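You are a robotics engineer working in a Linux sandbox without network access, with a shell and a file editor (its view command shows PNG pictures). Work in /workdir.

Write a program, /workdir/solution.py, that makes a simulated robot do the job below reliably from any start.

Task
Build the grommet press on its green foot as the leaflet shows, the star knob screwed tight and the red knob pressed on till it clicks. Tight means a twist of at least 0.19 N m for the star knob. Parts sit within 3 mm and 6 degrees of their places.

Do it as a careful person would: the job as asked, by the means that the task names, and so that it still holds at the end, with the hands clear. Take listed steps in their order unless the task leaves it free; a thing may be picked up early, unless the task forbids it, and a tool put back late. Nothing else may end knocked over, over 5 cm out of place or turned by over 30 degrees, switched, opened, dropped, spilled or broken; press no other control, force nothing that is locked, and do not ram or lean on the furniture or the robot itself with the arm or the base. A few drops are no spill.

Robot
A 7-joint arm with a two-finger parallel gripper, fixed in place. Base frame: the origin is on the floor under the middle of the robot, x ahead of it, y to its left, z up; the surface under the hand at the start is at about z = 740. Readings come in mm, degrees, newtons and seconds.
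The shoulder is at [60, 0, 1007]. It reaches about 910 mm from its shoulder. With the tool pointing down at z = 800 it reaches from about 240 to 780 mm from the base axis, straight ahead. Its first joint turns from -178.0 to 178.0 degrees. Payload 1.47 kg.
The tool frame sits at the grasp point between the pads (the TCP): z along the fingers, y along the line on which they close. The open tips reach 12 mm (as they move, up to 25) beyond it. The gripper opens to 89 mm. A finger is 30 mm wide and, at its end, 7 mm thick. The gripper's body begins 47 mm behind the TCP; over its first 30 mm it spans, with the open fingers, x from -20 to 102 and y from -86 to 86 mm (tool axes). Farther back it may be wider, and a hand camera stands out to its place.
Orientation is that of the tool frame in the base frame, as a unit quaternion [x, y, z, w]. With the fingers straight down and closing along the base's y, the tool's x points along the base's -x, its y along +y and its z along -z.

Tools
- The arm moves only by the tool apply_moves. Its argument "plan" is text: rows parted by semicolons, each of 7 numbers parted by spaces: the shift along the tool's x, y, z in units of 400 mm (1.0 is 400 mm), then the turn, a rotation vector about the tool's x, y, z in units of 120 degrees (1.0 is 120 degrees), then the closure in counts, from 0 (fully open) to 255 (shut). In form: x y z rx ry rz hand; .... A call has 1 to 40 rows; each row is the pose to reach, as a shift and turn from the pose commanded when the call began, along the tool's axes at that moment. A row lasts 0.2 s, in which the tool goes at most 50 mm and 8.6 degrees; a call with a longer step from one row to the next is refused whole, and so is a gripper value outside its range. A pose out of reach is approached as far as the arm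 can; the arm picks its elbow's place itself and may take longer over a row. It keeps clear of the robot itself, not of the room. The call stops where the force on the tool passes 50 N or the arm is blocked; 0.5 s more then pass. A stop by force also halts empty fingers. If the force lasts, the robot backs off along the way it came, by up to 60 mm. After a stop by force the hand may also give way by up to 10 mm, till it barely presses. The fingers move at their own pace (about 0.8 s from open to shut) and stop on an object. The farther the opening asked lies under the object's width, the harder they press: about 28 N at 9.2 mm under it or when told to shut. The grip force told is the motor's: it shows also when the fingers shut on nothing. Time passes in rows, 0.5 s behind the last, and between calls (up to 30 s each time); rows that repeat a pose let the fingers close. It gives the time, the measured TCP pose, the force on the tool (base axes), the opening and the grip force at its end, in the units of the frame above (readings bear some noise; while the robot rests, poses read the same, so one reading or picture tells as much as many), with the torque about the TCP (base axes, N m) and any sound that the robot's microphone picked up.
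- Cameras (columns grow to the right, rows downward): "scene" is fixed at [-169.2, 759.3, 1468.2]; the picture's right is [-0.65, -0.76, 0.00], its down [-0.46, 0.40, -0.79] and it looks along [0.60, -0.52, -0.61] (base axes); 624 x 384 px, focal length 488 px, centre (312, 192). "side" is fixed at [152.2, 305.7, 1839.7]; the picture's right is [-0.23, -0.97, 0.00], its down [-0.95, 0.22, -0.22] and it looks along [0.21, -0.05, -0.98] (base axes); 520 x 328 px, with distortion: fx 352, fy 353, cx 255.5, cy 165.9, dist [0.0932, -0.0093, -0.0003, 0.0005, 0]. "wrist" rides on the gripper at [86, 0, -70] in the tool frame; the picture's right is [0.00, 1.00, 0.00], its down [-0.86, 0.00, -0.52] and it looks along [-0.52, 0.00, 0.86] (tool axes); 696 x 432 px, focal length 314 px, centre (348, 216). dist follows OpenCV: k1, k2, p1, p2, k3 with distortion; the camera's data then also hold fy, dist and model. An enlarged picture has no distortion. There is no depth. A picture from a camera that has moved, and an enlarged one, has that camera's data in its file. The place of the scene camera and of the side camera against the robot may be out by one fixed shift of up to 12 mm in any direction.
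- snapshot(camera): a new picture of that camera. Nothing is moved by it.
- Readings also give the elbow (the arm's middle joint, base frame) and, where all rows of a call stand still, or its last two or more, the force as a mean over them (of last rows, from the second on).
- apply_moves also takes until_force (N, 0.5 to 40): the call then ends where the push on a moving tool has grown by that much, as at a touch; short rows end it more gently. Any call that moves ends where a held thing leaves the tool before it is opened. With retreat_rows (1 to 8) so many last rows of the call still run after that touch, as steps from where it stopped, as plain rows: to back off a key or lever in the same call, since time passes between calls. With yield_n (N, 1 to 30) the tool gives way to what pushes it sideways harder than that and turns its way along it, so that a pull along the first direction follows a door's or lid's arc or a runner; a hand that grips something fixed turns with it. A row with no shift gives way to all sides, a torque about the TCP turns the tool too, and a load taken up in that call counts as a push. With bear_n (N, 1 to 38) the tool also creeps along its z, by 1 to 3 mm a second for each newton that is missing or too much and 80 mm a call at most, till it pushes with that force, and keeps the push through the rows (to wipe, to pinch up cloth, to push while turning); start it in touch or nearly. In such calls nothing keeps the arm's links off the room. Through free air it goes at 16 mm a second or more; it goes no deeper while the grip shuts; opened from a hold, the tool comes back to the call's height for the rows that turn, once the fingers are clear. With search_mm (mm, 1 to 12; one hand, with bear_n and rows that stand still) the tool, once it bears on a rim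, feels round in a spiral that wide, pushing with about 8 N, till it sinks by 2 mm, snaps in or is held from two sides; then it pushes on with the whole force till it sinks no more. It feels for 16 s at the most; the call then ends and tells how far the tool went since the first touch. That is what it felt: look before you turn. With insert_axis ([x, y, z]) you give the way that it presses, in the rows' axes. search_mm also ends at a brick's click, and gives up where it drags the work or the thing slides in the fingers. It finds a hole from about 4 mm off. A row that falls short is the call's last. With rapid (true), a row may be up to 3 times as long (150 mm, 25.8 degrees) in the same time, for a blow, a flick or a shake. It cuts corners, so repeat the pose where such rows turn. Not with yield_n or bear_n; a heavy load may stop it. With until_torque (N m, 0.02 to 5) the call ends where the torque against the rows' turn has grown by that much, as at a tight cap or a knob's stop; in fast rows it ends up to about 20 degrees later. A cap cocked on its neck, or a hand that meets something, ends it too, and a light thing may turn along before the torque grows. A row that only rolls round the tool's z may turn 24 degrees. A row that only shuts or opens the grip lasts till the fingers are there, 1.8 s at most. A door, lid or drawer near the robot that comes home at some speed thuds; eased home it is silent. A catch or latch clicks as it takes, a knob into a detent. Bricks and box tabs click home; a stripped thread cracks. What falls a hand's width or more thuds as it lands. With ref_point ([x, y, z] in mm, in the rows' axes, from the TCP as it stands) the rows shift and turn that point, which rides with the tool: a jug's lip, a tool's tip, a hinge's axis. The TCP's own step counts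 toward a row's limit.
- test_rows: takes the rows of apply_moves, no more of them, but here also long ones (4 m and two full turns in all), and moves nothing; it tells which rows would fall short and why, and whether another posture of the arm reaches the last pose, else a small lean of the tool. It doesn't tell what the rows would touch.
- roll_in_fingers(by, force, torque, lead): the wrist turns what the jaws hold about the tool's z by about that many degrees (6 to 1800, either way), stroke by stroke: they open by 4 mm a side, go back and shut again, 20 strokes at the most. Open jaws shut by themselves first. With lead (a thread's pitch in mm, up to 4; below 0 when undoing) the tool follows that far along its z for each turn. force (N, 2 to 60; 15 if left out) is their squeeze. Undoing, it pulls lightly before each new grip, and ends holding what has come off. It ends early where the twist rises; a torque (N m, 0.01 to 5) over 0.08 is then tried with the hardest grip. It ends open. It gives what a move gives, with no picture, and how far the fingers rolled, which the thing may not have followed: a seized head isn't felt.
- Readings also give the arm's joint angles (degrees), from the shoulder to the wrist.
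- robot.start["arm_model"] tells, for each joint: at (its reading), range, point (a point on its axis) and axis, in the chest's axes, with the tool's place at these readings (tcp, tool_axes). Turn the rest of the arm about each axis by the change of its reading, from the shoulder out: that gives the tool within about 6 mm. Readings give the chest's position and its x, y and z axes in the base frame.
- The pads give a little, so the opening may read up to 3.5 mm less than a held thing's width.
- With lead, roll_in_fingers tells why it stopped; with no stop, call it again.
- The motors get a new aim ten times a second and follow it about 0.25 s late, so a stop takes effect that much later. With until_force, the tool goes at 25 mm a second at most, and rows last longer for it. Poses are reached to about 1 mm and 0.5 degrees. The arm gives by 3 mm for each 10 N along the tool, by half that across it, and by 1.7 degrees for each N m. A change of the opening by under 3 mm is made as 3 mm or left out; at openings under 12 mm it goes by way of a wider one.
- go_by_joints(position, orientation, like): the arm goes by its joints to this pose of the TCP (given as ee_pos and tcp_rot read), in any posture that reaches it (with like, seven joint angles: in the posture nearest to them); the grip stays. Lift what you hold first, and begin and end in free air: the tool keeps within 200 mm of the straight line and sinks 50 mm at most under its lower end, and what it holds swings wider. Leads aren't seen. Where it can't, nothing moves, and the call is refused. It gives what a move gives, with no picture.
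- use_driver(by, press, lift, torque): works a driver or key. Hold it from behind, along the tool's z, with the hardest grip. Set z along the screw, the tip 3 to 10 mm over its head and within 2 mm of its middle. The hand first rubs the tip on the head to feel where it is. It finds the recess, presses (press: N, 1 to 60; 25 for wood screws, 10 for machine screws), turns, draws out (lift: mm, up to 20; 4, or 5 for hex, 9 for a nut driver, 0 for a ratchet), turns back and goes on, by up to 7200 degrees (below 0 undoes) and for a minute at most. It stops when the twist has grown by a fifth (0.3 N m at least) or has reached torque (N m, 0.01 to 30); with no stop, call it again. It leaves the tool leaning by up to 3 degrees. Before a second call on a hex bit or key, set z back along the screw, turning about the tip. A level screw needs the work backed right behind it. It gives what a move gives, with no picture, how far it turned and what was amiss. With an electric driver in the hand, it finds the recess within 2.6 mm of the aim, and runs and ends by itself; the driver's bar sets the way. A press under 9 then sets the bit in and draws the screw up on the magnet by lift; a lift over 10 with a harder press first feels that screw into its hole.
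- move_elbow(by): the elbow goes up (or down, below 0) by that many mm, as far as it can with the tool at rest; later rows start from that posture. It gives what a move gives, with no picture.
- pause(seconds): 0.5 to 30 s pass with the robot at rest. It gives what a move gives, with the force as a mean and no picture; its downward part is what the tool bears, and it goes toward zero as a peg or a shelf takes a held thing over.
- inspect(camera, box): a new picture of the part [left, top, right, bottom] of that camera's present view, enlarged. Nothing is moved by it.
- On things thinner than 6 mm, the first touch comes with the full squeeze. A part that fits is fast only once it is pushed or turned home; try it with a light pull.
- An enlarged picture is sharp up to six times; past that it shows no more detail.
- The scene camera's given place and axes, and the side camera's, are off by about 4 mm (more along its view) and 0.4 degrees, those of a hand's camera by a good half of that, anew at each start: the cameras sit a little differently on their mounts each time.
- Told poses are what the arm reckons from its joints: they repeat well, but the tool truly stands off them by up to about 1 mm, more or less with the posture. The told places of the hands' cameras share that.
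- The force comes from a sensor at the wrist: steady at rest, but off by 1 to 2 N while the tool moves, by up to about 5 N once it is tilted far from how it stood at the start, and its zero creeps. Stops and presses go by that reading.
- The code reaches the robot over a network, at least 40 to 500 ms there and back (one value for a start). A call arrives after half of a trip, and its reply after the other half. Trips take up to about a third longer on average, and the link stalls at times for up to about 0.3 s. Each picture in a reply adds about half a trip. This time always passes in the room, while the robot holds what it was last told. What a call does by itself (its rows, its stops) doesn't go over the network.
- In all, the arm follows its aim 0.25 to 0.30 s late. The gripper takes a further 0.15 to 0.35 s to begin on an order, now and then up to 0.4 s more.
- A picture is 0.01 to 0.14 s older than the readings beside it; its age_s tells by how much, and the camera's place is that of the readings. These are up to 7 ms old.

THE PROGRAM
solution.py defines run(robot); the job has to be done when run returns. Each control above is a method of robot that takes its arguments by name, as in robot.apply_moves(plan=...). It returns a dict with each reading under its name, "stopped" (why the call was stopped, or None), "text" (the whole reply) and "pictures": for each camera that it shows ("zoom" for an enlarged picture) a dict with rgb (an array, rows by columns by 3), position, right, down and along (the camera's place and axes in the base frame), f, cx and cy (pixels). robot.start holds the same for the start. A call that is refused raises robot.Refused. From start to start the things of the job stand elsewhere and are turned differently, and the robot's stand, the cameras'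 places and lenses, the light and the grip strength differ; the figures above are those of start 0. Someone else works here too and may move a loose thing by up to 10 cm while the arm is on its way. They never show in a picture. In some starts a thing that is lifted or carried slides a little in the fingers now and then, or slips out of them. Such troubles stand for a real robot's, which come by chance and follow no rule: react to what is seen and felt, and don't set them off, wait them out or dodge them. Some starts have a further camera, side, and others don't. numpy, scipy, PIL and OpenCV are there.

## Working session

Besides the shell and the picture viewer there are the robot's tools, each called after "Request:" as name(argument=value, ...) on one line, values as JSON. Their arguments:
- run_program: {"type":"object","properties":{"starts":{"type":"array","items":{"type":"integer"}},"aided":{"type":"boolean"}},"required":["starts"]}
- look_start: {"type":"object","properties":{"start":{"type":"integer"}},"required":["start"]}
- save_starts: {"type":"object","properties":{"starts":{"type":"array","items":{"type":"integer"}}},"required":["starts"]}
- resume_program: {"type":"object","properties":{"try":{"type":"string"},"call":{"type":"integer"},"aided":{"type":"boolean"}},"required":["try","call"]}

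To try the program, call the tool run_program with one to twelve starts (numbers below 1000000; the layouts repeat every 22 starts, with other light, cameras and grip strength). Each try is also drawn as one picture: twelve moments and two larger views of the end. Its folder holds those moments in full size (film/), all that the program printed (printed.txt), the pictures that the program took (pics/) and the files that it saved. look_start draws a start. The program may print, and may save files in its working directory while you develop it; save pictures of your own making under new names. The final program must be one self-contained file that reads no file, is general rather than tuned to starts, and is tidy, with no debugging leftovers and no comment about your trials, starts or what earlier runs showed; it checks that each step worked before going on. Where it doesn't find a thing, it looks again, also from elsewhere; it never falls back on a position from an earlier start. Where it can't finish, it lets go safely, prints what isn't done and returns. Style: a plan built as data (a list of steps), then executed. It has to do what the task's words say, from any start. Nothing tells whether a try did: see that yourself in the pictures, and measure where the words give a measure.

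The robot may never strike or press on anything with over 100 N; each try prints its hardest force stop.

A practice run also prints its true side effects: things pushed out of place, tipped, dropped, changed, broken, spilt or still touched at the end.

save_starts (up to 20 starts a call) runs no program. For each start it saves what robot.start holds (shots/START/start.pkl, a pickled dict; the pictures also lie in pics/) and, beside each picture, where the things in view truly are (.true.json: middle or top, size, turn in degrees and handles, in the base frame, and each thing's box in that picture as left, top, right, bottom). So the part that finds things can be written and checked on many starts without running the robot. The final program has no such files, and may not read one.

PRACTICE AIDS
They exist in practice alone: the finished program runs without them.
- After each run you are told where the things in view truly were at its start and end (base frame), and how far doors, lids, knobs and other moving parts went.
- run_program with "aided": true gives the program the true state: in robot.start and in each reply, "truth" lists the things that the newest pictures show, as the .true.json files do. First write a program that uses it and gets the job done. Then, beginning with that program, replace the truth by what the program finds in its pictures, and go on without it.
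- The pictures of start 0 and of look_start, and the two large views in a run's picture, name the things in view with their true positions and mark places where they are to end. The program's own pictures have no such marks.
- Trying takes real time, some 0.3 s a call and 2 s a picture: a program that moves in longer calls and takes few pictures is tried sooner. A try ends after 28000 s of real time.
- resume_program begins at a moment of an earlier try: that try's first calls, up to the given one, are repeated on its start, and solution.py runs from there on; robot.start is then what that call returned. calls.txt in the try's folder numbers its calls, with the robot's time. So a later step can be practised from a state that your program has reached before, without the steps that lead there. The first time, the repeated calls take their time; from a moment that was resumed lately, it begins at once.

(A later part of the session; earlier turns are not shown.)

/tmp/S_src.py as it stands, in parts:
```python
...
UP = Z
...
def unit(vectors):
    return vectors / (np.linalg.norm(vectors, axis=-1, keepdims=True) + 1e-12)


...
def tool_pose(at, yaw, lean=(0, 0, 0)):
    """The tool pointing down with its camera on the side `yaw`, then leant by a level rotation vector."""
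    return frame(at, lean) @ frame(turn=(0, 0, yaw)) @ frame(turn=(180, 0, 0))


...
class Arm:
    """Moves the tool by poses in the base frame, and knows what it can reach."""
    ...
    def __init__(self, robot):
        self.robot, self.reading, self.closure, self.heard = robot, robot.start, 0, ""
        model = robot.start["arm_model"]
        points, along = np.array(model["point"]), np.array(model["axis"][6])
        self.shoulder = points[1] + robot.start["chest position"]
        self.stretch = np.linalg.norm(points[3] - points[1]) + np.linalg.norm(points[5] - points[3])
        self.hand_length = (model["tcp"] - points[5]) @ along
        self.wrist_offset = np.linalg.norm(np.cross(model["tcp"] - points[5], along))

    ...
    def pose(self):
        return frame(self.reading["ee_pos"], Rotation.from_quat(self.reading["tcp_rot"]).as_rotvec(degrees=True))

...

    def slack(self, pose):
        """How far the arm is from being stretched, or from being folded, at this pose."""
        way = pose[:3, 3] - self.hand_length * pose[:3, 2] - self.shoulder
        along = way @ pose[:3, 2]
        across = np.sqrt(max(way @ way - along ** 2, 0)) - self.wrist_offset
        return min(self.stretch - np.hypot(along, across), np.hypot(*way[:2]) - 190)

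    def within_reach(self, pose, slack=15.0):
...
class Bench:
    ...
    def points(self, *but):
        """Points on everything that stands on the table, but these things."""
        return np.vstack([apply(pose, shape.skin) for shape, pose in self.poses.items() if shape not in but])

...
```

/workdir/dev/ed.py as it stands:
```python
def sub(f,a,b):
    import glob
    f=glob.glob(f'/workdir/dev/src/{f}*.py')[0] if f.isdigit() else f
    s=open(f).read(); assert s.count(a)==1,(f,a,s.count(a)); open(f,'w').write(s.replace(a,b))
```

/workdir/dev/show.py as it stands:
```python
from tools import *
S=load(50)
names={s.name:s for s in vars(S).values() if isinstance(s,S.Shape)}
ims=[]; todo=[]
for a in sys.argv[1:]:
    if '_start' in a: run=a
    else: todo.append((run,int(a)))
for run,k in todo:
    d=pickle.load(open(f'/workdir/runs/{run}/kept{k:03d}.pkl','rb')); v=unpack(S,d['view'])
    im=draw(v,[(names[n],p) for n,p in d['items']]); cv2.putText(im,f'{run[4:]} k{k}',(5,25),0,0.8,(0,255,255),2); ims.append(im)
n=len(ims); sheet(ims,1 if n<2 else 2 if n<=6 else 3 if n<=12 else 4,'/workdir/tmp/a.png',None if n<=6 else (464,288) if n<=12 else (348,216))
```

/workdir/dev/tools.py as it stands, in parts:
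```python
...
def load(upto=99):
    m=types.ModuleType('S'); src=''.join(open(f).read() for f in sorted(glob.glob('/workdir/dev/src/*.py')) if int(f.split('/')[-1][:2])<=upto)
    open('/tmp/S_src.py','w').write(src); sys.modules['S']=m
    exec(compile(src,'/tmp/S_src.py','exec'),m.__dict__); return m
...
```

Request:
run_program(starts=[2,4,5,7])

```text
start 2: the program ran to its end; ended at 1029 s after 547 calls; force stops 0; side effects: none; picture: runs/018_start2/film.png
truly, at the start (base frame, mm): brass die middle [612.0, -132.0, 776.0], turned -110.0 degrees; square riser middle [294.0, -248.0, 772.0], turned -59.0 degrees; press head middle [453.0, -375.0, 759.0], turned 39.0 degrees; return spring middle [546.0, -17.0, 755.0], turned 91.0 degrees; steel ram middle [633.0, -75.0, 796.0], turned -110.0 degrees; star knob middle [269.0, -425.0, 752.0], turned -74.0 degrees; palm knob middle [589.0, -230.0, 757.0], turned -171.0 degrees; leaflet middle [658.0, -373.0, 873.0], turned -135.0 degrees; light switch rocker middle [767.0, -413.0, 1193.0], turned to 7.0 degrees (shut -7.0, open 7.0)
truly, at the end (base frame, mm): brass die middle [594.0, -187.0, 751.0], turned -88.0 degrees; square riser middle [294.0, -248.0, 772.0], turned -59.0 degrees; press head middle [453.0, -375.0, 759.0], turned 39.0 degrees; return spring middle [546.0, -17.0, 755.0], turned 91.0 degrees; steel ram middle [634.0, -75.0, 796.0], turned -110.0 degrees; star knob middle [269.0, -425.0, 752.0], turned -74.0 degrees; palm knob middle [589.0, -230.0, 757.0], turned -171.0 degrees; die holder middle [623.0, -103.0, 758.0], turned -110.0 degrees; leaflet middle [658.0, -373.0, 873.0], turned -135.0 degrees; light switch rocker middle [767.0, -413.0, 1193.0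], turned to 7.0 degrees (shut -7.0, open 7.0)
truly, parts that move: light switch rocker turns from -7 (shut) to 7 (open) degrees: 7 at the start, 7 to 7 on the way, 7 at the end
Trouble: let fall.
Trouble: there's no room to take the die.
Trouble: there's no room to take the die.
Trouble: there's no room to take the die.
Trouble: there's no room to take the die.
Trouble: there's no room to take the die.
Trouble: there's no room to take the die.
Trouble: there's no room to take the die.
Trouble: there's no room to take the die.
Trouble: there's no room to take the die.
Trouble: there's no room to take the die.
Trouble: there's no room to take the die.
Trouble: there's no room to take the die.
Trouble: there's no room to take the die.
Not done: the die, the riser, the head, the star knob, the spring, the ram, the red knob.

start 4: the program ran to its end; ended at 1170 s after 616 calls; force stops 0; side effects: none; picture: runs/018_start4/film.png
truly, at the start (base frame, mm): brass die middle [554.0, 379.0, 776.0], turned -103.0 degrees; square riser middle [556.0, 294.0, 772.0], turned 155.0 degrees; press head middle [502.0, 36.0, 759.0], turned 82.0 degrees; return spring middle [661.0, -8.0, 755.0], turned 97.0 degrees; steel ram middle [567.0, 438.0, 796.0], turned -103.0 degrees; star knob middle [499.0, 229.0, 752.0], turned 50.0 degrees; palm knob middle [459.0, 447.0, 756.0], turned 94.0 degrees; die holder middle [561.0, 408.0, 758.0], turned -103.0 degrees
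truly, at the end (base frame, mm): brass die middle [602.0, 406.0, 750.0], turned -77.0 degrees; square riser middle [556.0, 294.0, 772.0], turned 155.0 degrees; press head middle [502.0, 36.0, 759.0], turned 82.0 degrees; return spring middle [661.0, -8.0, 755.0], turned 97.0 degrees; steel ram middle [568.0, 437.0, 796.0], turned -102.0 degrees; star knob middle [499.0, 229.0, 752.0], turned 50.0 degrees; palm knob middle [459.0, 447.0, 756.0], turned 94.0 degrees; die holder middle [561.0, 408.0, 758.0], turned -102.0 degrees; leaflet middle [821.0, 217.0, 873.0], turned -96.0 degrees; light switch rocker middle [934.0, 250.0, 1193.0], turned to 7.0 degrees (shut -7.0, open 7.0)
truly, parts that move: light switch rocker turns from -7 (shut) to 7 (open) degrees: 7 at the start, 7 to 7 on the way, 7 at the end
Trouble: let fall.
Trouble: the die wasn't found.
Trouble: the die wasn't found.
Trouble: the die wasn't found.
Trouble: the die wasn't found.
Trouble: there's no room to take the die.
Trouble: the die wasn't found.
Trouble: the die wasn't found.
Trouble: there's no room to take the die.
Trouble: the die wasn't found.
Trouble: the die wasn't found.
Trouble: there's no room to take the die.
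Trouble: the die wasn't found.
Trouble: the die wasn't found.
Not done: the die, the riser, the head, the star knob, the spring, the ram, the red knob.

start 5: the program ran to its end; ended at 2835 s after 679 calls; force stops 0; side effects: gp head on the floor; gp riser was dropped, not set down; gp head was dropped, not set down; picture: runs/018_start5/film.png
truly, at the start (base frame, mm): brass die middle [354.0, 250.0, 776.0], turned -125.0 degrees; square riser middle [292.0, -164.0, 772.0], turned -31.0 degrees; press head middle [382.0, -36.0, 759.0], turned 139.0 degrees; return spring middle [288.0, 54.0, 755.0], turned -122.0 degrees; steel ram middle [389.0, 300.0, 796.0], turned -125.0 degrees; star knob middle [482.0, -244.0, 752.0], turned -112.0 degrees; palm knob middle [319.0, 421.0, 756.0], turned -81.0 degrees; leaflet middle [639.0, 92.0, 873.0], turned -83.0 degrees; light switch rocker middle [785.0, 150.0, 1193.0], turned to 7.0 degrees (shut -7.0, open 7.0)
truly, at the end (base frame, mm): 
truly, parts that move: light switch rocker turns from -7 (shut) to 7 (open) degrees: 7 at the start, 7 to 7 on the way, 7 at the end
Trouble: let fall.
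The die is fitted.
Trouble: let fall.
The riser is fitted.
Trouble: let fall.
Trouble: the head wasn't found.
Trouble: the head wasn't found.
Trouble: the head wasn't found.
Trouble: the head wasn't found.
Trouble: the head wasn't found.
Trouble: the head wasn't found.
Trouble: the head wasn't found.
Trouble: the head wasn't found.
Trouble: the head wasn't found.
Trouble: the head wasn't found.
Trouble: the head wasn't found.
Trouble: the head wasn't found.
Trouble: the head wasn't found.
Not done: the head, the star knob, the spring, the ram, the red knob.

start 7: the program ran to its end; ended at 292 s after 150 calls; force stops 0; side effects: none; picture: runs/018_start7/film.png
truly, at the start (base frame, mm): brass die middle [470.0, 235.0, 776.0], turned -114.0 degrees; square riser middle [543.0, -76.0, 772.0], turned 29.0 degrees; press head middle [369.0, -54.0, 759.0], turned -9.0 degrees; return spring middle [580.0, 229.0, 755.0], turned 66.0 degrees; steel ram middle [494.0, 290.0, 796.0], turned -114.0 degrees; star knob middle [460.0, -131.0, 752.0], turned 63.0 degrees; palm knob middle [387.0, 170.0, 756.0], turned -174.0 degrees
truly, at the end (base frame, mm): brass die middle [377.0, 371.0, 754.0], turned -69.0 degrees; square riser middle [543.0, -76.0, 772.0], turned 29.0 degrees; press head middle [369.0, -54.0, 759.0], turned -9.0 degrees; return spring middle [580.0, 229.0, 755.0], turned 66.0 degrees; steel ram middle [494.0, 290.0, 796.0], turned -114.0 degrees; star knob middle [460.0, -131.0, 752.0], turned 63.0 degrees; palm knob middle [387.0, 170.0, 756.0], turned -174.0 degrees; die holder middle [482.0, 263.0, 758.0], turned -114.0 degrees
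truly, parts that move: light switch rocker turns from -7 (shut) to 7 (open) degrees: 7 at the start, 7 to 7 on the way, 7 at the end
Trouble: let fall.
Trouble: the arm didn't reach its pose.
While putting a part down: the arm didn't reach its pose.
Trouble: the arm didn't reach its pose.
Trouble: the arm didn't reach its pose.
Trouble: the arm didn't reach its pose.
Trouble: the arm didn't reach its pose.
Trouble: the arm didn't reach its pose.
Trouble: the arm didn't reach its pose.
Trouble: the arm didn't reach its pose.
Trouble: the arm didn't reach its pose.
Trouble: the arm didn't reach its pose.
Trouble: the arm didn't reach its pose.
Trouble: the arm didn't reach its pose.
While standing back: the arm didn't reach its pose.
Not done: the die, the riser, the head, the star knob, the spring, the ram, the red knob.
```

```bash
cd /workdir; cd runs; for s in 2 4; do echo; cut -c1-200 018_start$s/log.txt | sed -n '14,32p'; done; echo; cut -c1-220 018_start7/log.txt | sed -n '14,32p'; echo;  grep -n "DROP\|sighting\|grasp\|put down" 018_start5/log.txt | cut -c1-170 | head -30
```

```text
DROP die 6 6 [80.  0. 56.]
TROUBLE let fall t=88 at [ 523.  -212.3  837.7] F [ 0.07  0.24 -0.04] T [-0.04 -0.01  0.  ] op 0.0 gf 22 j [-51  19  28 118 -12  46 -31]
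sighting die [ 523.8  -212.94  773.82] tilt 0.01 score 0.07 [k2 k3]
sighting die [ 612.96 -130.35  774.14] tilt 0.01 score 0.08 [k4 k5]
sighting die [633.62 -75.45 774.02] tilt 0.00 score 0.24 [k6 k7]
finds die [1.46 1.39 1.30 1.14] [[ 598.7  -195.38  750.4 ] [ 570.58 -192.88  754.32]]
sighting die [ 594.83 -187.    751.32] tilt 89.87 score 0.63 [k8 k9]
== die t=174 at [ 464.6 -113.2 1079.8] F [ 0.2  0.2 -0.3] T [-0.04  0.04 -0.01] op 88.7 gf 0 j [-15 -11  -1 111   0  81   0]
grasp die none
grasp die none
grasp die none
grasp die none
grasp die none
grasp die none
TROUBLE there's no room to take the die t=174 at [ 464.6 -113.2 1079.8] F [ 0.2  0.2 -0.3] T [-0.04  0.04 -0.01] op 88.7 gf 0 j [-15 -11  -1 111   0  81   0]
sighting die [ 524.47 -211.48  775.3 ] tilt 0.00 score 0.08 [k10 k11]
sighting die [ 612.91 -131.07  774.91] tilt 0.01 score 0.08 [k12 k13]
sighting die [634.33 -75.47 774.06] tilt 0.01 score 0.32 [k14 k15]
finds die [1.47 1.40 1.34 1.23] [[ 595.03 -186.69  750.91]]

DROP die 6 8 [97.65  7.14 58.01]
TROUBLE let fall t=97 at [620.3 220.2 836.8] F [0.18 0.08 0.09] T [-0.01  0.02  0.  ] op 0.0 gf 23 j [ 21  33   1  93  -1  54 -38]
sighting die [620.31 220.71 773.42] tilt 0.02 score 0.09 [k2 k3]
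sighting die [554.68 378.86 774.96] tilt 0.01 score 0.08 [k4 k5]
sighting die [567.69 437.37 774.03] tilt 0.01 score 0.29 [k6 k7]
finds die [1.28 1.27 1.14 1.01] [[599.12 402.84 750.91]]
sighting die [587.86 403.59 750.92] tilt 90.10 score 0.26 [k8 k9]
finds die [1.28 1.27 1.14 1.01] [[599.12 402.84 750.91]]
sighting die [587.79 403.35 750.88] tilt 90.08 score 0.26 [k10 k11]
== die t=184 at [608.4 326.2 975.3] F [ 0.1 -0.1 -0.1] T [ 0.03  0.02 -0.01] op 88.7 gf 0 j [ 30  35   0  67   0  78 114]
TROUBLE the die wasn't found t=184 at [608.4 326.2 975.3] F [ 0.1 -0.1 -0.1] T [ 0.03  0.02 -0.01] op 88.7 gf 0 j [ 30  35   0  67   0  78 114]
sighting die [620.32 219.95 772.51] tilt 0.00 score 0.09 [k12 k13]
sighting die [554.64 379.54 775.49] tilt 0.01 score 0.07 [k14 k15]
sighting die [568.45 438.08 774.06] tilt 0.01 score 0.28 [k16 k17]
finds die [1.29 1.29 1.27 1.11] [[601.87 410.22 750.4 ]]
sighting die [587.67 402.07 750.87] tilt 89.99 score 0.28 [k18 k19]
finds die [1.29 1.29 1.27 1.11] [[601.87 410.22 750.4 ]]
sighting die [588.39 401.89 750.99] tilt 89.91 score 0.35 [k20 k21]
== die t=266 at [611.5 333.2 974.5] F [ 0.1  0.  -0.1] T [ 0.01  0.   -0.01] op 88.7 gf 0 j [ 44  38 -21  64  13  80 108]

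DROP die 2 9 [178.61  42.72  58.  ]
TROUBLE let fall t=96 at [505.9 152.5 839.8] F [-0.17 -0.09  0.05] T [ 0.   -0.03 -0.01] op 0.0 gf 23 j [  2  11  17 127  -5  43 -20]
sighting die [519.9  120.37 773.19] tilt 0.00 score 0.08 [k2 k3]
sighting die [470.26 234.76 774.97] tilt 0.01 score 0.08 [k4 k5]
sighting die [493.52 289.02 774.13] tilt 0.01 score 0.29 [k6 k7]
finds die [1.47 1.37 1.33 1.29] [[588.39 341.08 754.32]]
sighting die [588.3  341.06 753.81] tilt 159.15 score 0.72 [k8 k9]
== die t=185 at [ 400.7  246.1 1079.6] F [ 0.  -0.2 -0.1] T [ 0.04  0.   -0.01] op 88.7 gf 0 j [ 36 -11   0 110   0  81   0]
grasp die none
grasp die none
grasp die none
grasp die 18.06 roll -106.94 lean 60.00 9.15 to tilt 90.00 hold [-18.39   0.     5.42] width 22 40 slack 57.43
measure die [590.99 336.11 767.34] -65.20 moved [-0.35 -0.78 -0.02] score 0.67 k10
measure die [591.16 336.15 767.37] -60.70 moved [0.17 0.04 0.03] score 0.70 k11
width 22.00 miss [ 0.06 -0.57  0.16] [-0.    0.09  1.87] t=201 at [580.6 351.9 768.8] F [0.37 0.19 0.88] T [ 0.1   0.06 -0.03] op 22.0 gf 28 j [ 60  62 -13  70 -47  76 133]
in hand die [[-0.04 -0.48  0.28 -0.02] [-0.04 -0.48  0.28 -0.02] [ 0.63 -0.1  -0.12  0.05] [ 3.3  -0.66 -1.67 -0.01]] [0.63 0.63 0.58 0.72] k12
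put down die True [ 0.32  0.22 -0.13] [390.45 404.91 750.91] t=216 at [397.5 411.7 768.6] F [ 0.5 -0.7  0.4] T [ 0.1   0.05 -0.03] op 22.0 gf 28 j [ 21  39  32 102 -18  56   1]
== die t=230 at [ 325.4  325.4 1080.1] F [ 0.  -0.3  0.4] T [0.06 0.   0.  ] op 33.5 gf 0 j [ 50 -12   1 111   0  81   0]
grasp die none

10:grasp die 25.16 roll -15.29 lean 0.00 0.00 to tilt 0.00 hold [ 0.    0.   41.15] width 22 40 slack 195.36
14:DROP die 6 6 [80.  0. 56.]
16:sighting die [469.77 118.92 771.27] tilt 0.03 score 0.54 [k2 k3]
19:grasp riser 13.81 roll 4.31 lean 0.00 0.00 to tilt 0.00 hold [ 0.    0.   72.85] width 32 50 slack 95.78
23:DROP riser 6 18 [-101.88   89.6   106.02]
25:sighting riser [470.24  39.77 821.38] tilt 0.04 score 0.33 [k6 k7]
27:sighting riser [ 352.06 -109.71  755.5 ] tilt 90.06 score 0.56 [k8 k9]
29:grasp riser none
30:grasp riser 10.28 roll -140.04 lean 40.00 50.06 to tilt 0.00 hold [15.32  0.   52.83] width 32 50 slack 237.44
35:put down riser True [ 0.1  -0.27  0.42] [ 365.76 -370.9   772.  ] t=265 at [ 379.8 -378.6  792.4] F [-0.9  0.5  0.3] T [ 0.   -0.06  0.01] op 31.9 gf 28 j [-41  64  -5
37:grasp riser 13.81 roll 20.52 lean 0.00 0.00 to tilt 0.00 hold [ 0.    0.   72.85] width 32 50 slack 240.66
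47:grasp head 24.32 roll -34.06 lean 0.00 0.00 to tilt 0.00 hold [41.    0.   31.35] width 22 40 slack 134.55
51:DROP head 6 14 [-22.13  41.43 154.02]
53:sighting head [470.66  79.69 846.06] tilt 0.06 score 0.15 [k20 k21]
55:sighting head [ 711.74 -471.22  781.48] tilt 89.54 score 0.15 [k22 k23]
56:sighting head [ 712.58 -461.2   757.98] tilt 89.72 score 0.13 [k24 k25]
58:sighting head [432.07  77.99 813.89] tilt 89.97 score 0.19 [k26 k27]
61:sighting head [470.7   80.32 838.8 ] tilt 0.03 score 0.14 [k28 k29]
63:sighting head [574.61 -31.97 757.81] tilt 110.01 score 0.20 [k30 k31]
64:sighting head [578.52 -67.04 757.94] tilt 89.89 score 0.19 [k32 k33]
66:sighting head [464.6   83.51 757.44] tilt 13.82 score 0.35 [k34 k35]
69:sighting head [470.01  80.34 846.65] tilt 0.02 score 0.17 [k36 k37]
71:sighting head [ 426.74 -471.98  750.36] tilt 99.33 score 0.08 [k38 k39]
72:sighting head [ 435.99 -476.38  758.01] tilt 90.11 score 0.12 [k40 k41]
74:sighting head [437.56  95.49 748.4 ] tilt 109.34 score 0.08 [k42 k43]
77:sighting head [470.67  80.38 844.26] tilt 0.05 score 0.16 [k44 k45]
79:sighting head [ 719.21 -460.72  758.06] tilt 88.50 score 0.13 [k46 k47]
80:sighting head [ 712.48 -460.6   758.02] tilt 87.77 score 0.12 [k48 k49]
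82:sighting head [439.98  82.59 754.17] tilt 107.43 score 0.14 [k50 k51]
85:sighting head [470.83  79.01 837.92] tilt 0.04 score 0.15 [k52 k53]
```

```bash
cd /workdir/runs; cut -c1-240 018_start7/log.txt | sed -n '32,42p'; cd ../dev; python3 show.py 018_start2 8 9 018_start4 8 9 20 21
```

```text
grasp die none
grasp die 17.68 roll 15.74 lean 55.00 35.00 to tilt 0.00 hold [-18.31   0.    31.46] width 22 40 slack 118.40
measure die [399.13 417.02 750.92] 62.62 moved [ 1.44 -0.44  0.01] score 0.62 k13
measure die [399.22 417.13 750.95] 62.52 moved [0.08 0.11 0.03] score 0.62 k14
width 21.70 miss [ 0.15  0.03 -0.28] [ 0.36  0.18 -0.05] t=244 at [384.7 388.9 769.3] F [-0.13  0.19  0.15] T [-0.03 -0.04 -0.05] op 21.7 gf 28 j [ 166  -65 -122  148    6  -54  -65]
TROUBLE the arm didn't reach its pose t=252 at [390.8 399.7 800.4] F [-0.2 -0.4 -0.6] T [ 0.07 -0.04  0.  ] op 21.7 gf 28 j [ 175  -78  -91  113   84  -67 -132]
TROUBLE the arm didn't reach its pose t=264 at [391.  399.9 899.5] F [-0.2 -0.1 -0.2] T [ 0.02 -0.05 -0.01] op 31.6 gf 0 j [ 175  -61  -89  105  105  -65 -140]
TROUBLE the arm didn't reach its pose t=270 at [392.4 399.  930. ] F [-0.4 -0.2  0. ] T [ 0.03 -0.06 -0.02] op 31.6 gf 0 j [ 175  -55  -90  101  112  -64 -145]
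TROUBLE the arm didn't reach its pose t=274 at [394.4 398.9 958.4] F [ 0.1 -0.3 -0.2] T [ 0.06 -0.01  0.  ] op 31.6 gf 0 j [ 176  -51  -90   97  118  -64 -148]
TROUBLE the arm didn't reach its pose t=276 at [384.7 383.7 979. ] F [-0.1 -0.1 -0.1] T [ 0.02 -0.03 -0.01] op 31.6 gf 0 j [ 175  -48  -90   96  122  -68 -148]
TROUBLE the arm didn't reach its pose t=278 at [383.1 379.1 986.8] F [ 0.  -0.4 -0.3] T [ 0.07 -0.02  0.  ] op 31.6 gf 0 j [ 176  -48  -89   94  123  -70 -148]
```

View /workdir/tmp/a.png

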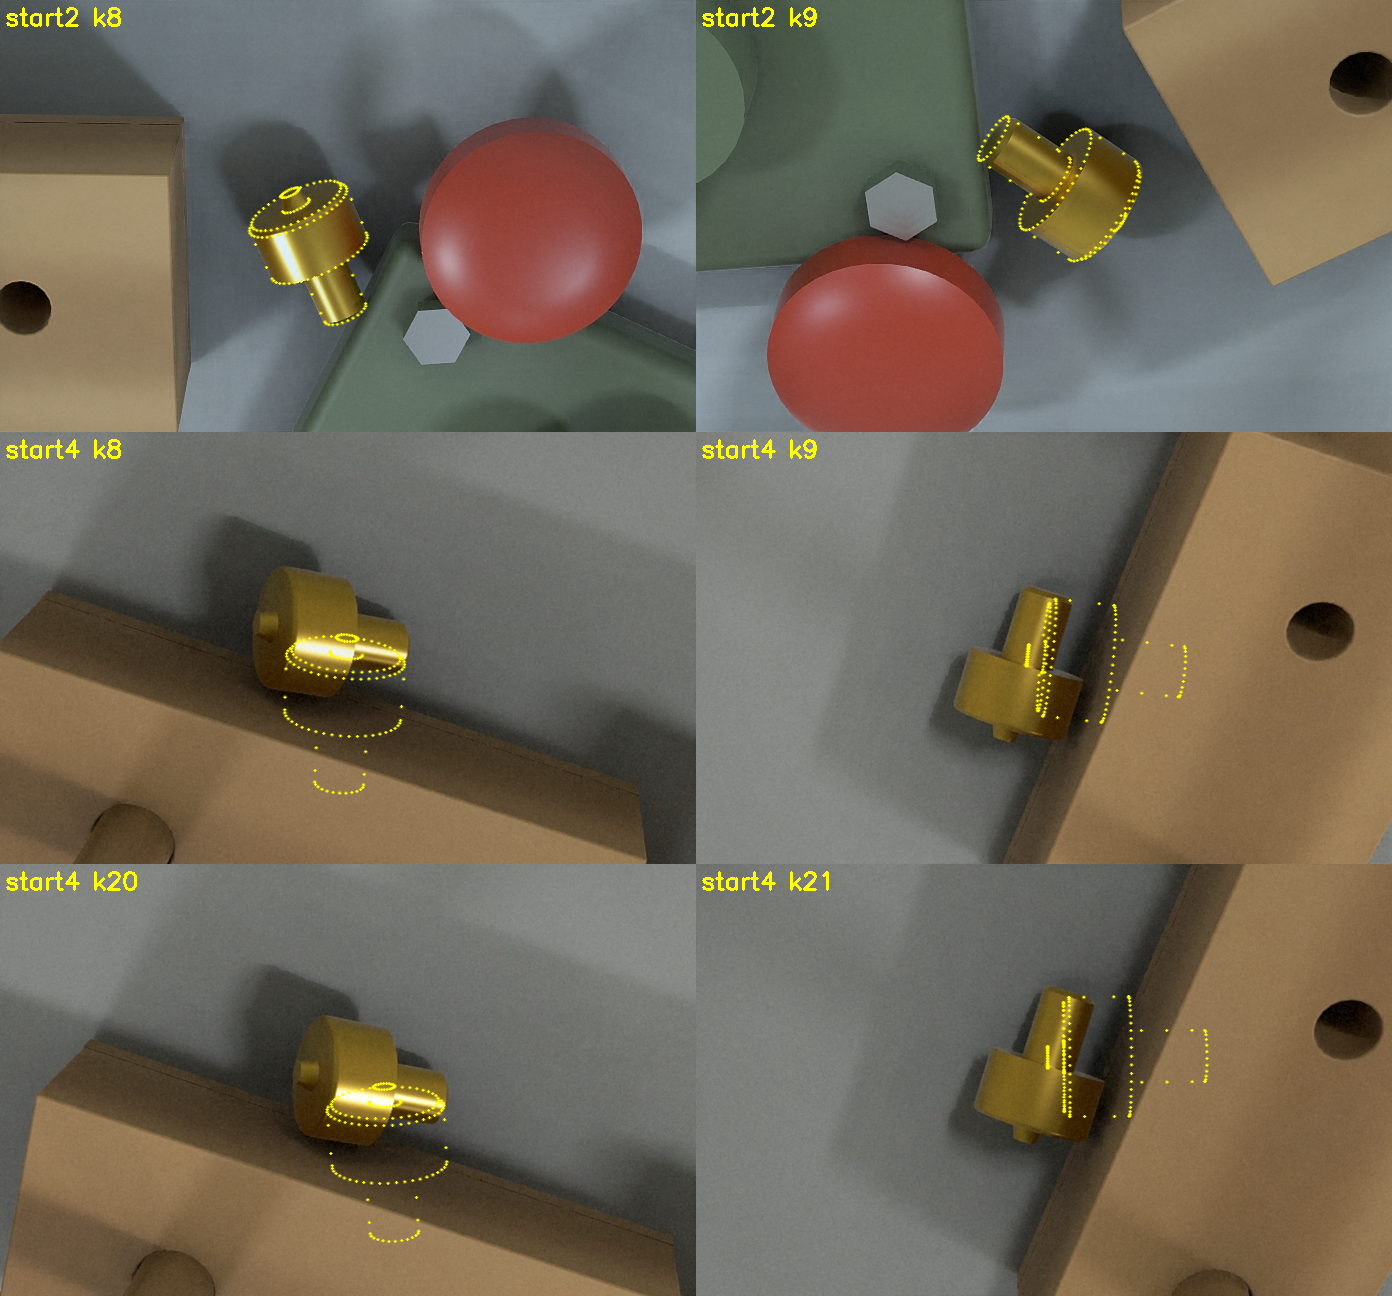

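View /workdir/runs/018_start7/film.png

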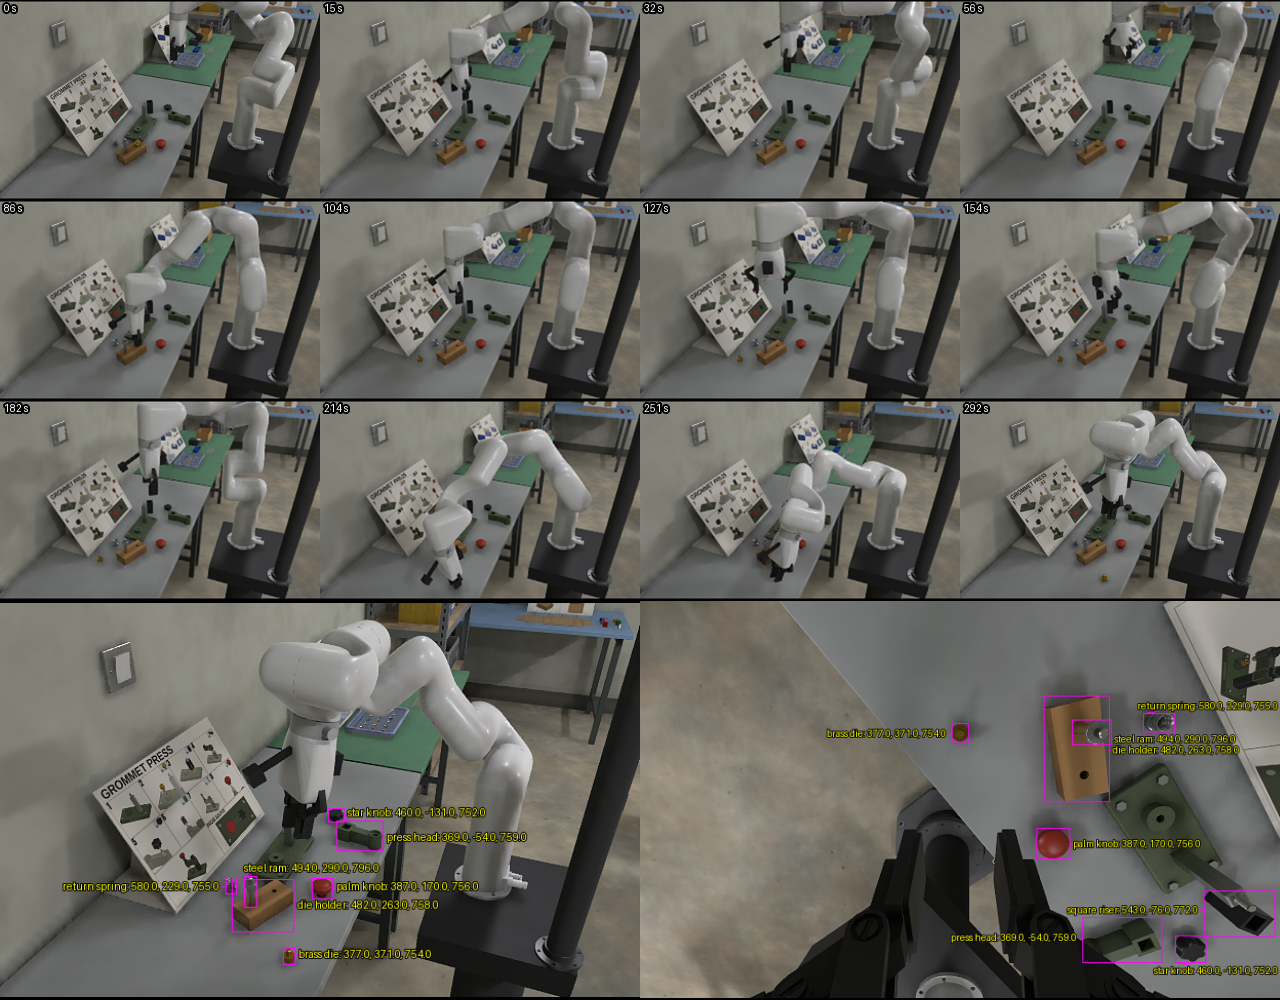

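```bash
cd /workdir/dev; python3 - <<'E'
from ed import sub
sub('40','''        self.stretch = np.linalg.norm(points[3] - points[1]) + np.linalg.norm(points[5] - points[3])
''','''        self.upper_arm, self.forearm = np.linalg.norm(points[3] - points[1]), np.linalg.norm(points[5] - points[3])
        self.crank = np.arccos(abs(unit(points[5] - points[3]) @ model["axis"][4]))
''')
sub('40','''    def slack(self, pose):
        """How far the arm is from being stretched, or from being folded, at this pose."""
        way = pose[:3, 3] - self.hand_length * pose[:3, 2] - self.shoulder
        along = way @ pose[:3, 2]
        across = np.sqrt(max(way @ way - along ** 2, 0)) - self.wrist_offset
        return min(self.stretch - np.hypot(along, across), np.hypot(*way[:2]) - 190)
''','''    def wrist(self, pose):
        """The way from the shoulder to the wrist at this pose."""
        way = pose[:3, 3] - self.hand_length * pose[:3, 2] - self.shoulder
        return way - self.wrist_offset * unit(way - (way @ pose[:3, 2]) * pose[:3, 2])

    def slack(self, pose):
        """How far the arm is from being stretched, or from being folded, at this pose."""
        way = self.wrist(pose)
        return min(self.upper_arm + self.forearm - np.linalg.norm(way), np.hypot(*way[:2]) - 115)

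    def bend(self, pose):
        """How far the wrist bends down from the forearm with the elbow up; near zero it would flip over."""
        way = self.wrist(pose)
        far = np.linalg.norm(way)
        cosine = (far ** 2 + self.forearm ** 2 - self.upper_arm ** 2) / (2 * far * self.forearm)
        slope = np.arcsin(way[2] / far) - np.arccos(min(cosine, 1)) - self.crank
        return np.degrees(np.arcsin((np.sin(slope) * unit(way * (X + Y)) - np.cos(slope) * UP) @ pose[:3, 2]))
''')
E
cat > t22.py <<'E'
from tools import *
S=load(60); from S import *
import re
np.set_printoptions(precision=1,suppress=True,linewidth=150)
st=pickle.load(open(glob.glob('/workdir/shots/*/start.pkl')[0],'rb'))
class R: start=st
arm=Arm(R); print(arm.upper_arm,arm.forearm,np.degrees(arm.crank),arm.hand_length,arm.wrist_offset,st['arm_model']['range'])
for at,j in (((458,-118.2,812.8),36),((619.6,139.9,969.7),70),((270.1,-425,770.5),33),((656.7,33,771.3),46),((463.4,-117.5,1080),81),((561.2,430.7,969.6),82)):
    print(j,arm.bend(tool_pose(at,0)),arm.slack(tool_pose(at,0)))
for r in (350,450,550,650,750):
  for name,ax in (('out',-Y),('side',X),('in',Y)):
    print(r,name,[(l,round(arm.bend(tool_pose((r,0,770),0,l*ax))),round(arm.slack(tool_pose((r,0,770),0,l*ax)))) for l in (0,15,30,45,60)])
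E
python3 t22.py
```

```text
297.7051225625787 351.1411254752141 12.740118773239995 246.8034 75.98667700810778 [[-175.0, 175.0], [-116.0, 118.0], [-175.0, 175.0], [-3.0, 181.0], [-175.0, 175.0], [-95.0, 178.0], [-175.0, 175.0]]
36 35.312451356822535 224.09843474609636
70 69.71679093911308 106.04701563921196
33 32.45109103285887 250.6479173079473
46 45.34890479411971 127.20276662273238
81 80.87915322450672 179.095054236196
82 81.52778028368549 27.710550674925344
350 out [(0, 22, 99), (15, -2, 38), (30, -38, -14), (45, -86, -53), (60, -60, -1)]
350 side [(0, 22, 99), (15, 24, 106), (30, 28, 126), (45, 33, 153), (60, 39, 183)]
350 in [(0, 22, 99), (15, 42, 165), (30, 59, 232), (45, 76, 238), (60, 88, 181)]
450 out [(0, 26, 199), (15, 2, 138), (30, -27, 86), (45, -61, 47), (60, -53, 99)]
450 side [(0, 26, 199), (15, 27, 204), (30, 29, 219), (45, 33, 240), (60, 35, 262)]
450 in [(0, 26, 199), (15, 48, 265), (30, 68, 201), (45, 87, 138), (60, 74, 81)]
550 out [(0, 34, 235), (15, 9, 238), (30, -18, 186), (45, -46, 147), (60, -74, 123)]
550 side [(0, 34, 235), (15, 34, 231), (30, 34, 219), (45, 35, 200), (60, 34, 176)]
550 in [(0, 34, 235), (15, 57, 168), (30, 79, 101), (45, 77, 38), (60, 47, -19)]
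650 out [(0, 44, 135), (15, 19, 196), (30, -7, 243), (45, -33, 247), (60, -58, 223)]
650 side [(0, 44, 135), (15, 44, 131), (30, 42, 122), (45, 39, 106), (60, 34, 85)]
650 in [(0, 44, 135), (15, 70, 68), (30, 75, 1), (45, 58, -62), (60, 46, -118)]
750 out [(0, 61, 35), (15, 32, 96), (30, 5, 144), (45, -20, 173), (60, -44, 175)]
750 side [(0, 61, 35), (15, 59, 32), (30, 54, 23), (45, 45, 10), (60, 34, -8)]
750 in [(0, 61, 35), (15, 86, -32), (30, 72, -99), (45, 58, -162), (60, 46, -218)]
```

```bash
cd /workdir; ls dev dev/src; wc -l dev/src/*; cat dev/build.sh; cat dev/main1.py; cat dev/exp4.py; cat dev/note.py
```

```text
dev:
base.py
build.sh
collect.py
ed.py
exp1.py
exp2.py
exp3.py
exp4.py
main1.py
note.py
ringfit.py
show.py
src
t1.py
t10.py
t11.py
t12.py
t13.py
t14.py
t15.py
t16.py
t17.py
t18.py
t19.py
t2.py
t20.py
t21.py
t22.py
t3.py
t4.py
t5.py
t6.py
t7.py
t8.py
t9.py
tools.py

dev/src:
10_geometry.py
20_parts.py
30_vision.py
35_survey.py
40_arm.py
50_bench.py
55_planner.py
60_build.py
  255 dev/src/10_geometry.py
   96 dev/src/20_parts.py
  227 dev/src/30_vision.py
  133 dev/src/35_survey.py
  170 dev/src/40_arm.py
  233 dev/src/50_bench.py
  165 dev/src/55_planner.py
  323 dev/src/60_build.py
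 1602 total
#!/bin/sh
cd /workdir/dev; cat src/[1-8]*.py note.py ${1:-main1.py} > ../solution.py; cd /tmp && python3 -c "
import sys; sys.path.insert(0,'/workdir'); import solution" && rm -rf /workdir/__pycache__
def run(robot):
    builder = Builder(robot)
    builder.build(PLAN)
    try:
        builder.let_go()
    except Trouble as trouble:
        print(f"While standing back: {trouble}.")
    left = [step.part.name for step in PLAN[builder.done:]]
    print(f"Not done: the {', the '.join(left)}." if left else "The press is built.")


# practice only: lets each part fall once, somewhere on its way
class Clumsy(Builder):
    def __init__(self, robot):
        super().__init__(robot)
        self.rng = np.random.default_rng(int(abs(robot.start['ee_pos'][1]) * 10) + int(np.asarray(robot.start['pictures']['wrist']['rgb']).mean() * 1000))
        self.dropped = set()
    def travel(self, goal):
        if self.part is None or self.part in self.dropped or (DROP and self.part not in DROP):
            return super().travel(goal)
        self.dropped.add(self.part)
        rows = self.arm.steps(self.planner.way(goal, self.part, self.hold), 25, 8)
        n = min(len(rows), 1 + int(self.rng.uniform(0, 1.15) * len(rows)))
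        if n > 8: self.arm.move(*rows[:n - 6], step=30); rows = rows[n - 6:]; n = 6
        c = int(round(255 * (1 - (self.arm.opening + 5) / Hand.WIDEST)))
        a = self.arm.plan(rows[:n]); self.arm.closure = c
        b = self.arm.plan((rows[n:] + rows[-1:] * 4)[:4])
        note("DROP", self.part.name, n, len(rows), apply(inverse(self.poses[FOOT]), (rows[n - 1] @ inverse(self.hold))[:3, 3]))
        try: self.arm.call("apply_moves", plan=a + "; " + b)
        except Trouble as t: note(t)
        self.arm.grip(0)
        raise Trouble("let fall")
DROP = ()
Builder = Clumsy
def run(robot):
    builder = Builder(robot)
    builder.build(PLAN)
    try:
        builder.let_go()
    except Trouble as trouble:
        print(f"While standing back: {trouble}.")
    left = [step.part.name for step in PLAN[builder.done:]]
    print(f"Not done: the {', the '.join(left)}." if left else "The press is built.")


import pickle, time
np.set_printoptions(precision=2, suppress=True, linewidth=200)
LOG = open('log.txt', 'w')
KEPT = []
def note(*a):
    def f(x):
        if isinstance(x, (float, np.floating)): return '%.2f' % x
        if isinstance(x, (list, tuple)): return '[' + ' '.join(f(y) for y in x) + ']'
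        return str(x)
    print(*[f(x) for x in a], file=LOG, flush=True)
def pack(v): return dict(png=cv2.imencode('.png',v.rgb)[1], pose=v.pose, f=v.f, centre=v.centre, free=cv2.imencode('.png',v.free)[1])
def keep(view, *items):
    KEPT.append(dict(view=pack(view), items=[(s.name, p) for s, p in items]))
    pickle.dump(KEPT[-1], open('kept%03d.pkl' % (len(KEPT) - 1), 'wb'))
    return 'k%d' % (len(KEPT) - 1)
def state(arm):
    r = arm.reading
    return 't=%.0f at %s F %s T %s op %.1f gf %.0f j %s' % (r['clock'], np.array(r['ee_pos']), np.array(r.get('mean force', r['ft_force'])), np.array(r['wrist_torque']), r['opening'], r['grip_force'], np.round(r['joint angles']).astype(int))
def extra(r): return {k: v for k, v in r.items() if k not in ('truth','pictures','text','clock','ee_pos','tcp_rot','ft_force','wrist_torque','opening','grip_force','joint angles','elbow','chest position','chest axes','mean force',"joints allow a turn about the tool's z of")}
LAST = []
def remember(views): LAST[:] = views; return 'looked round'
```

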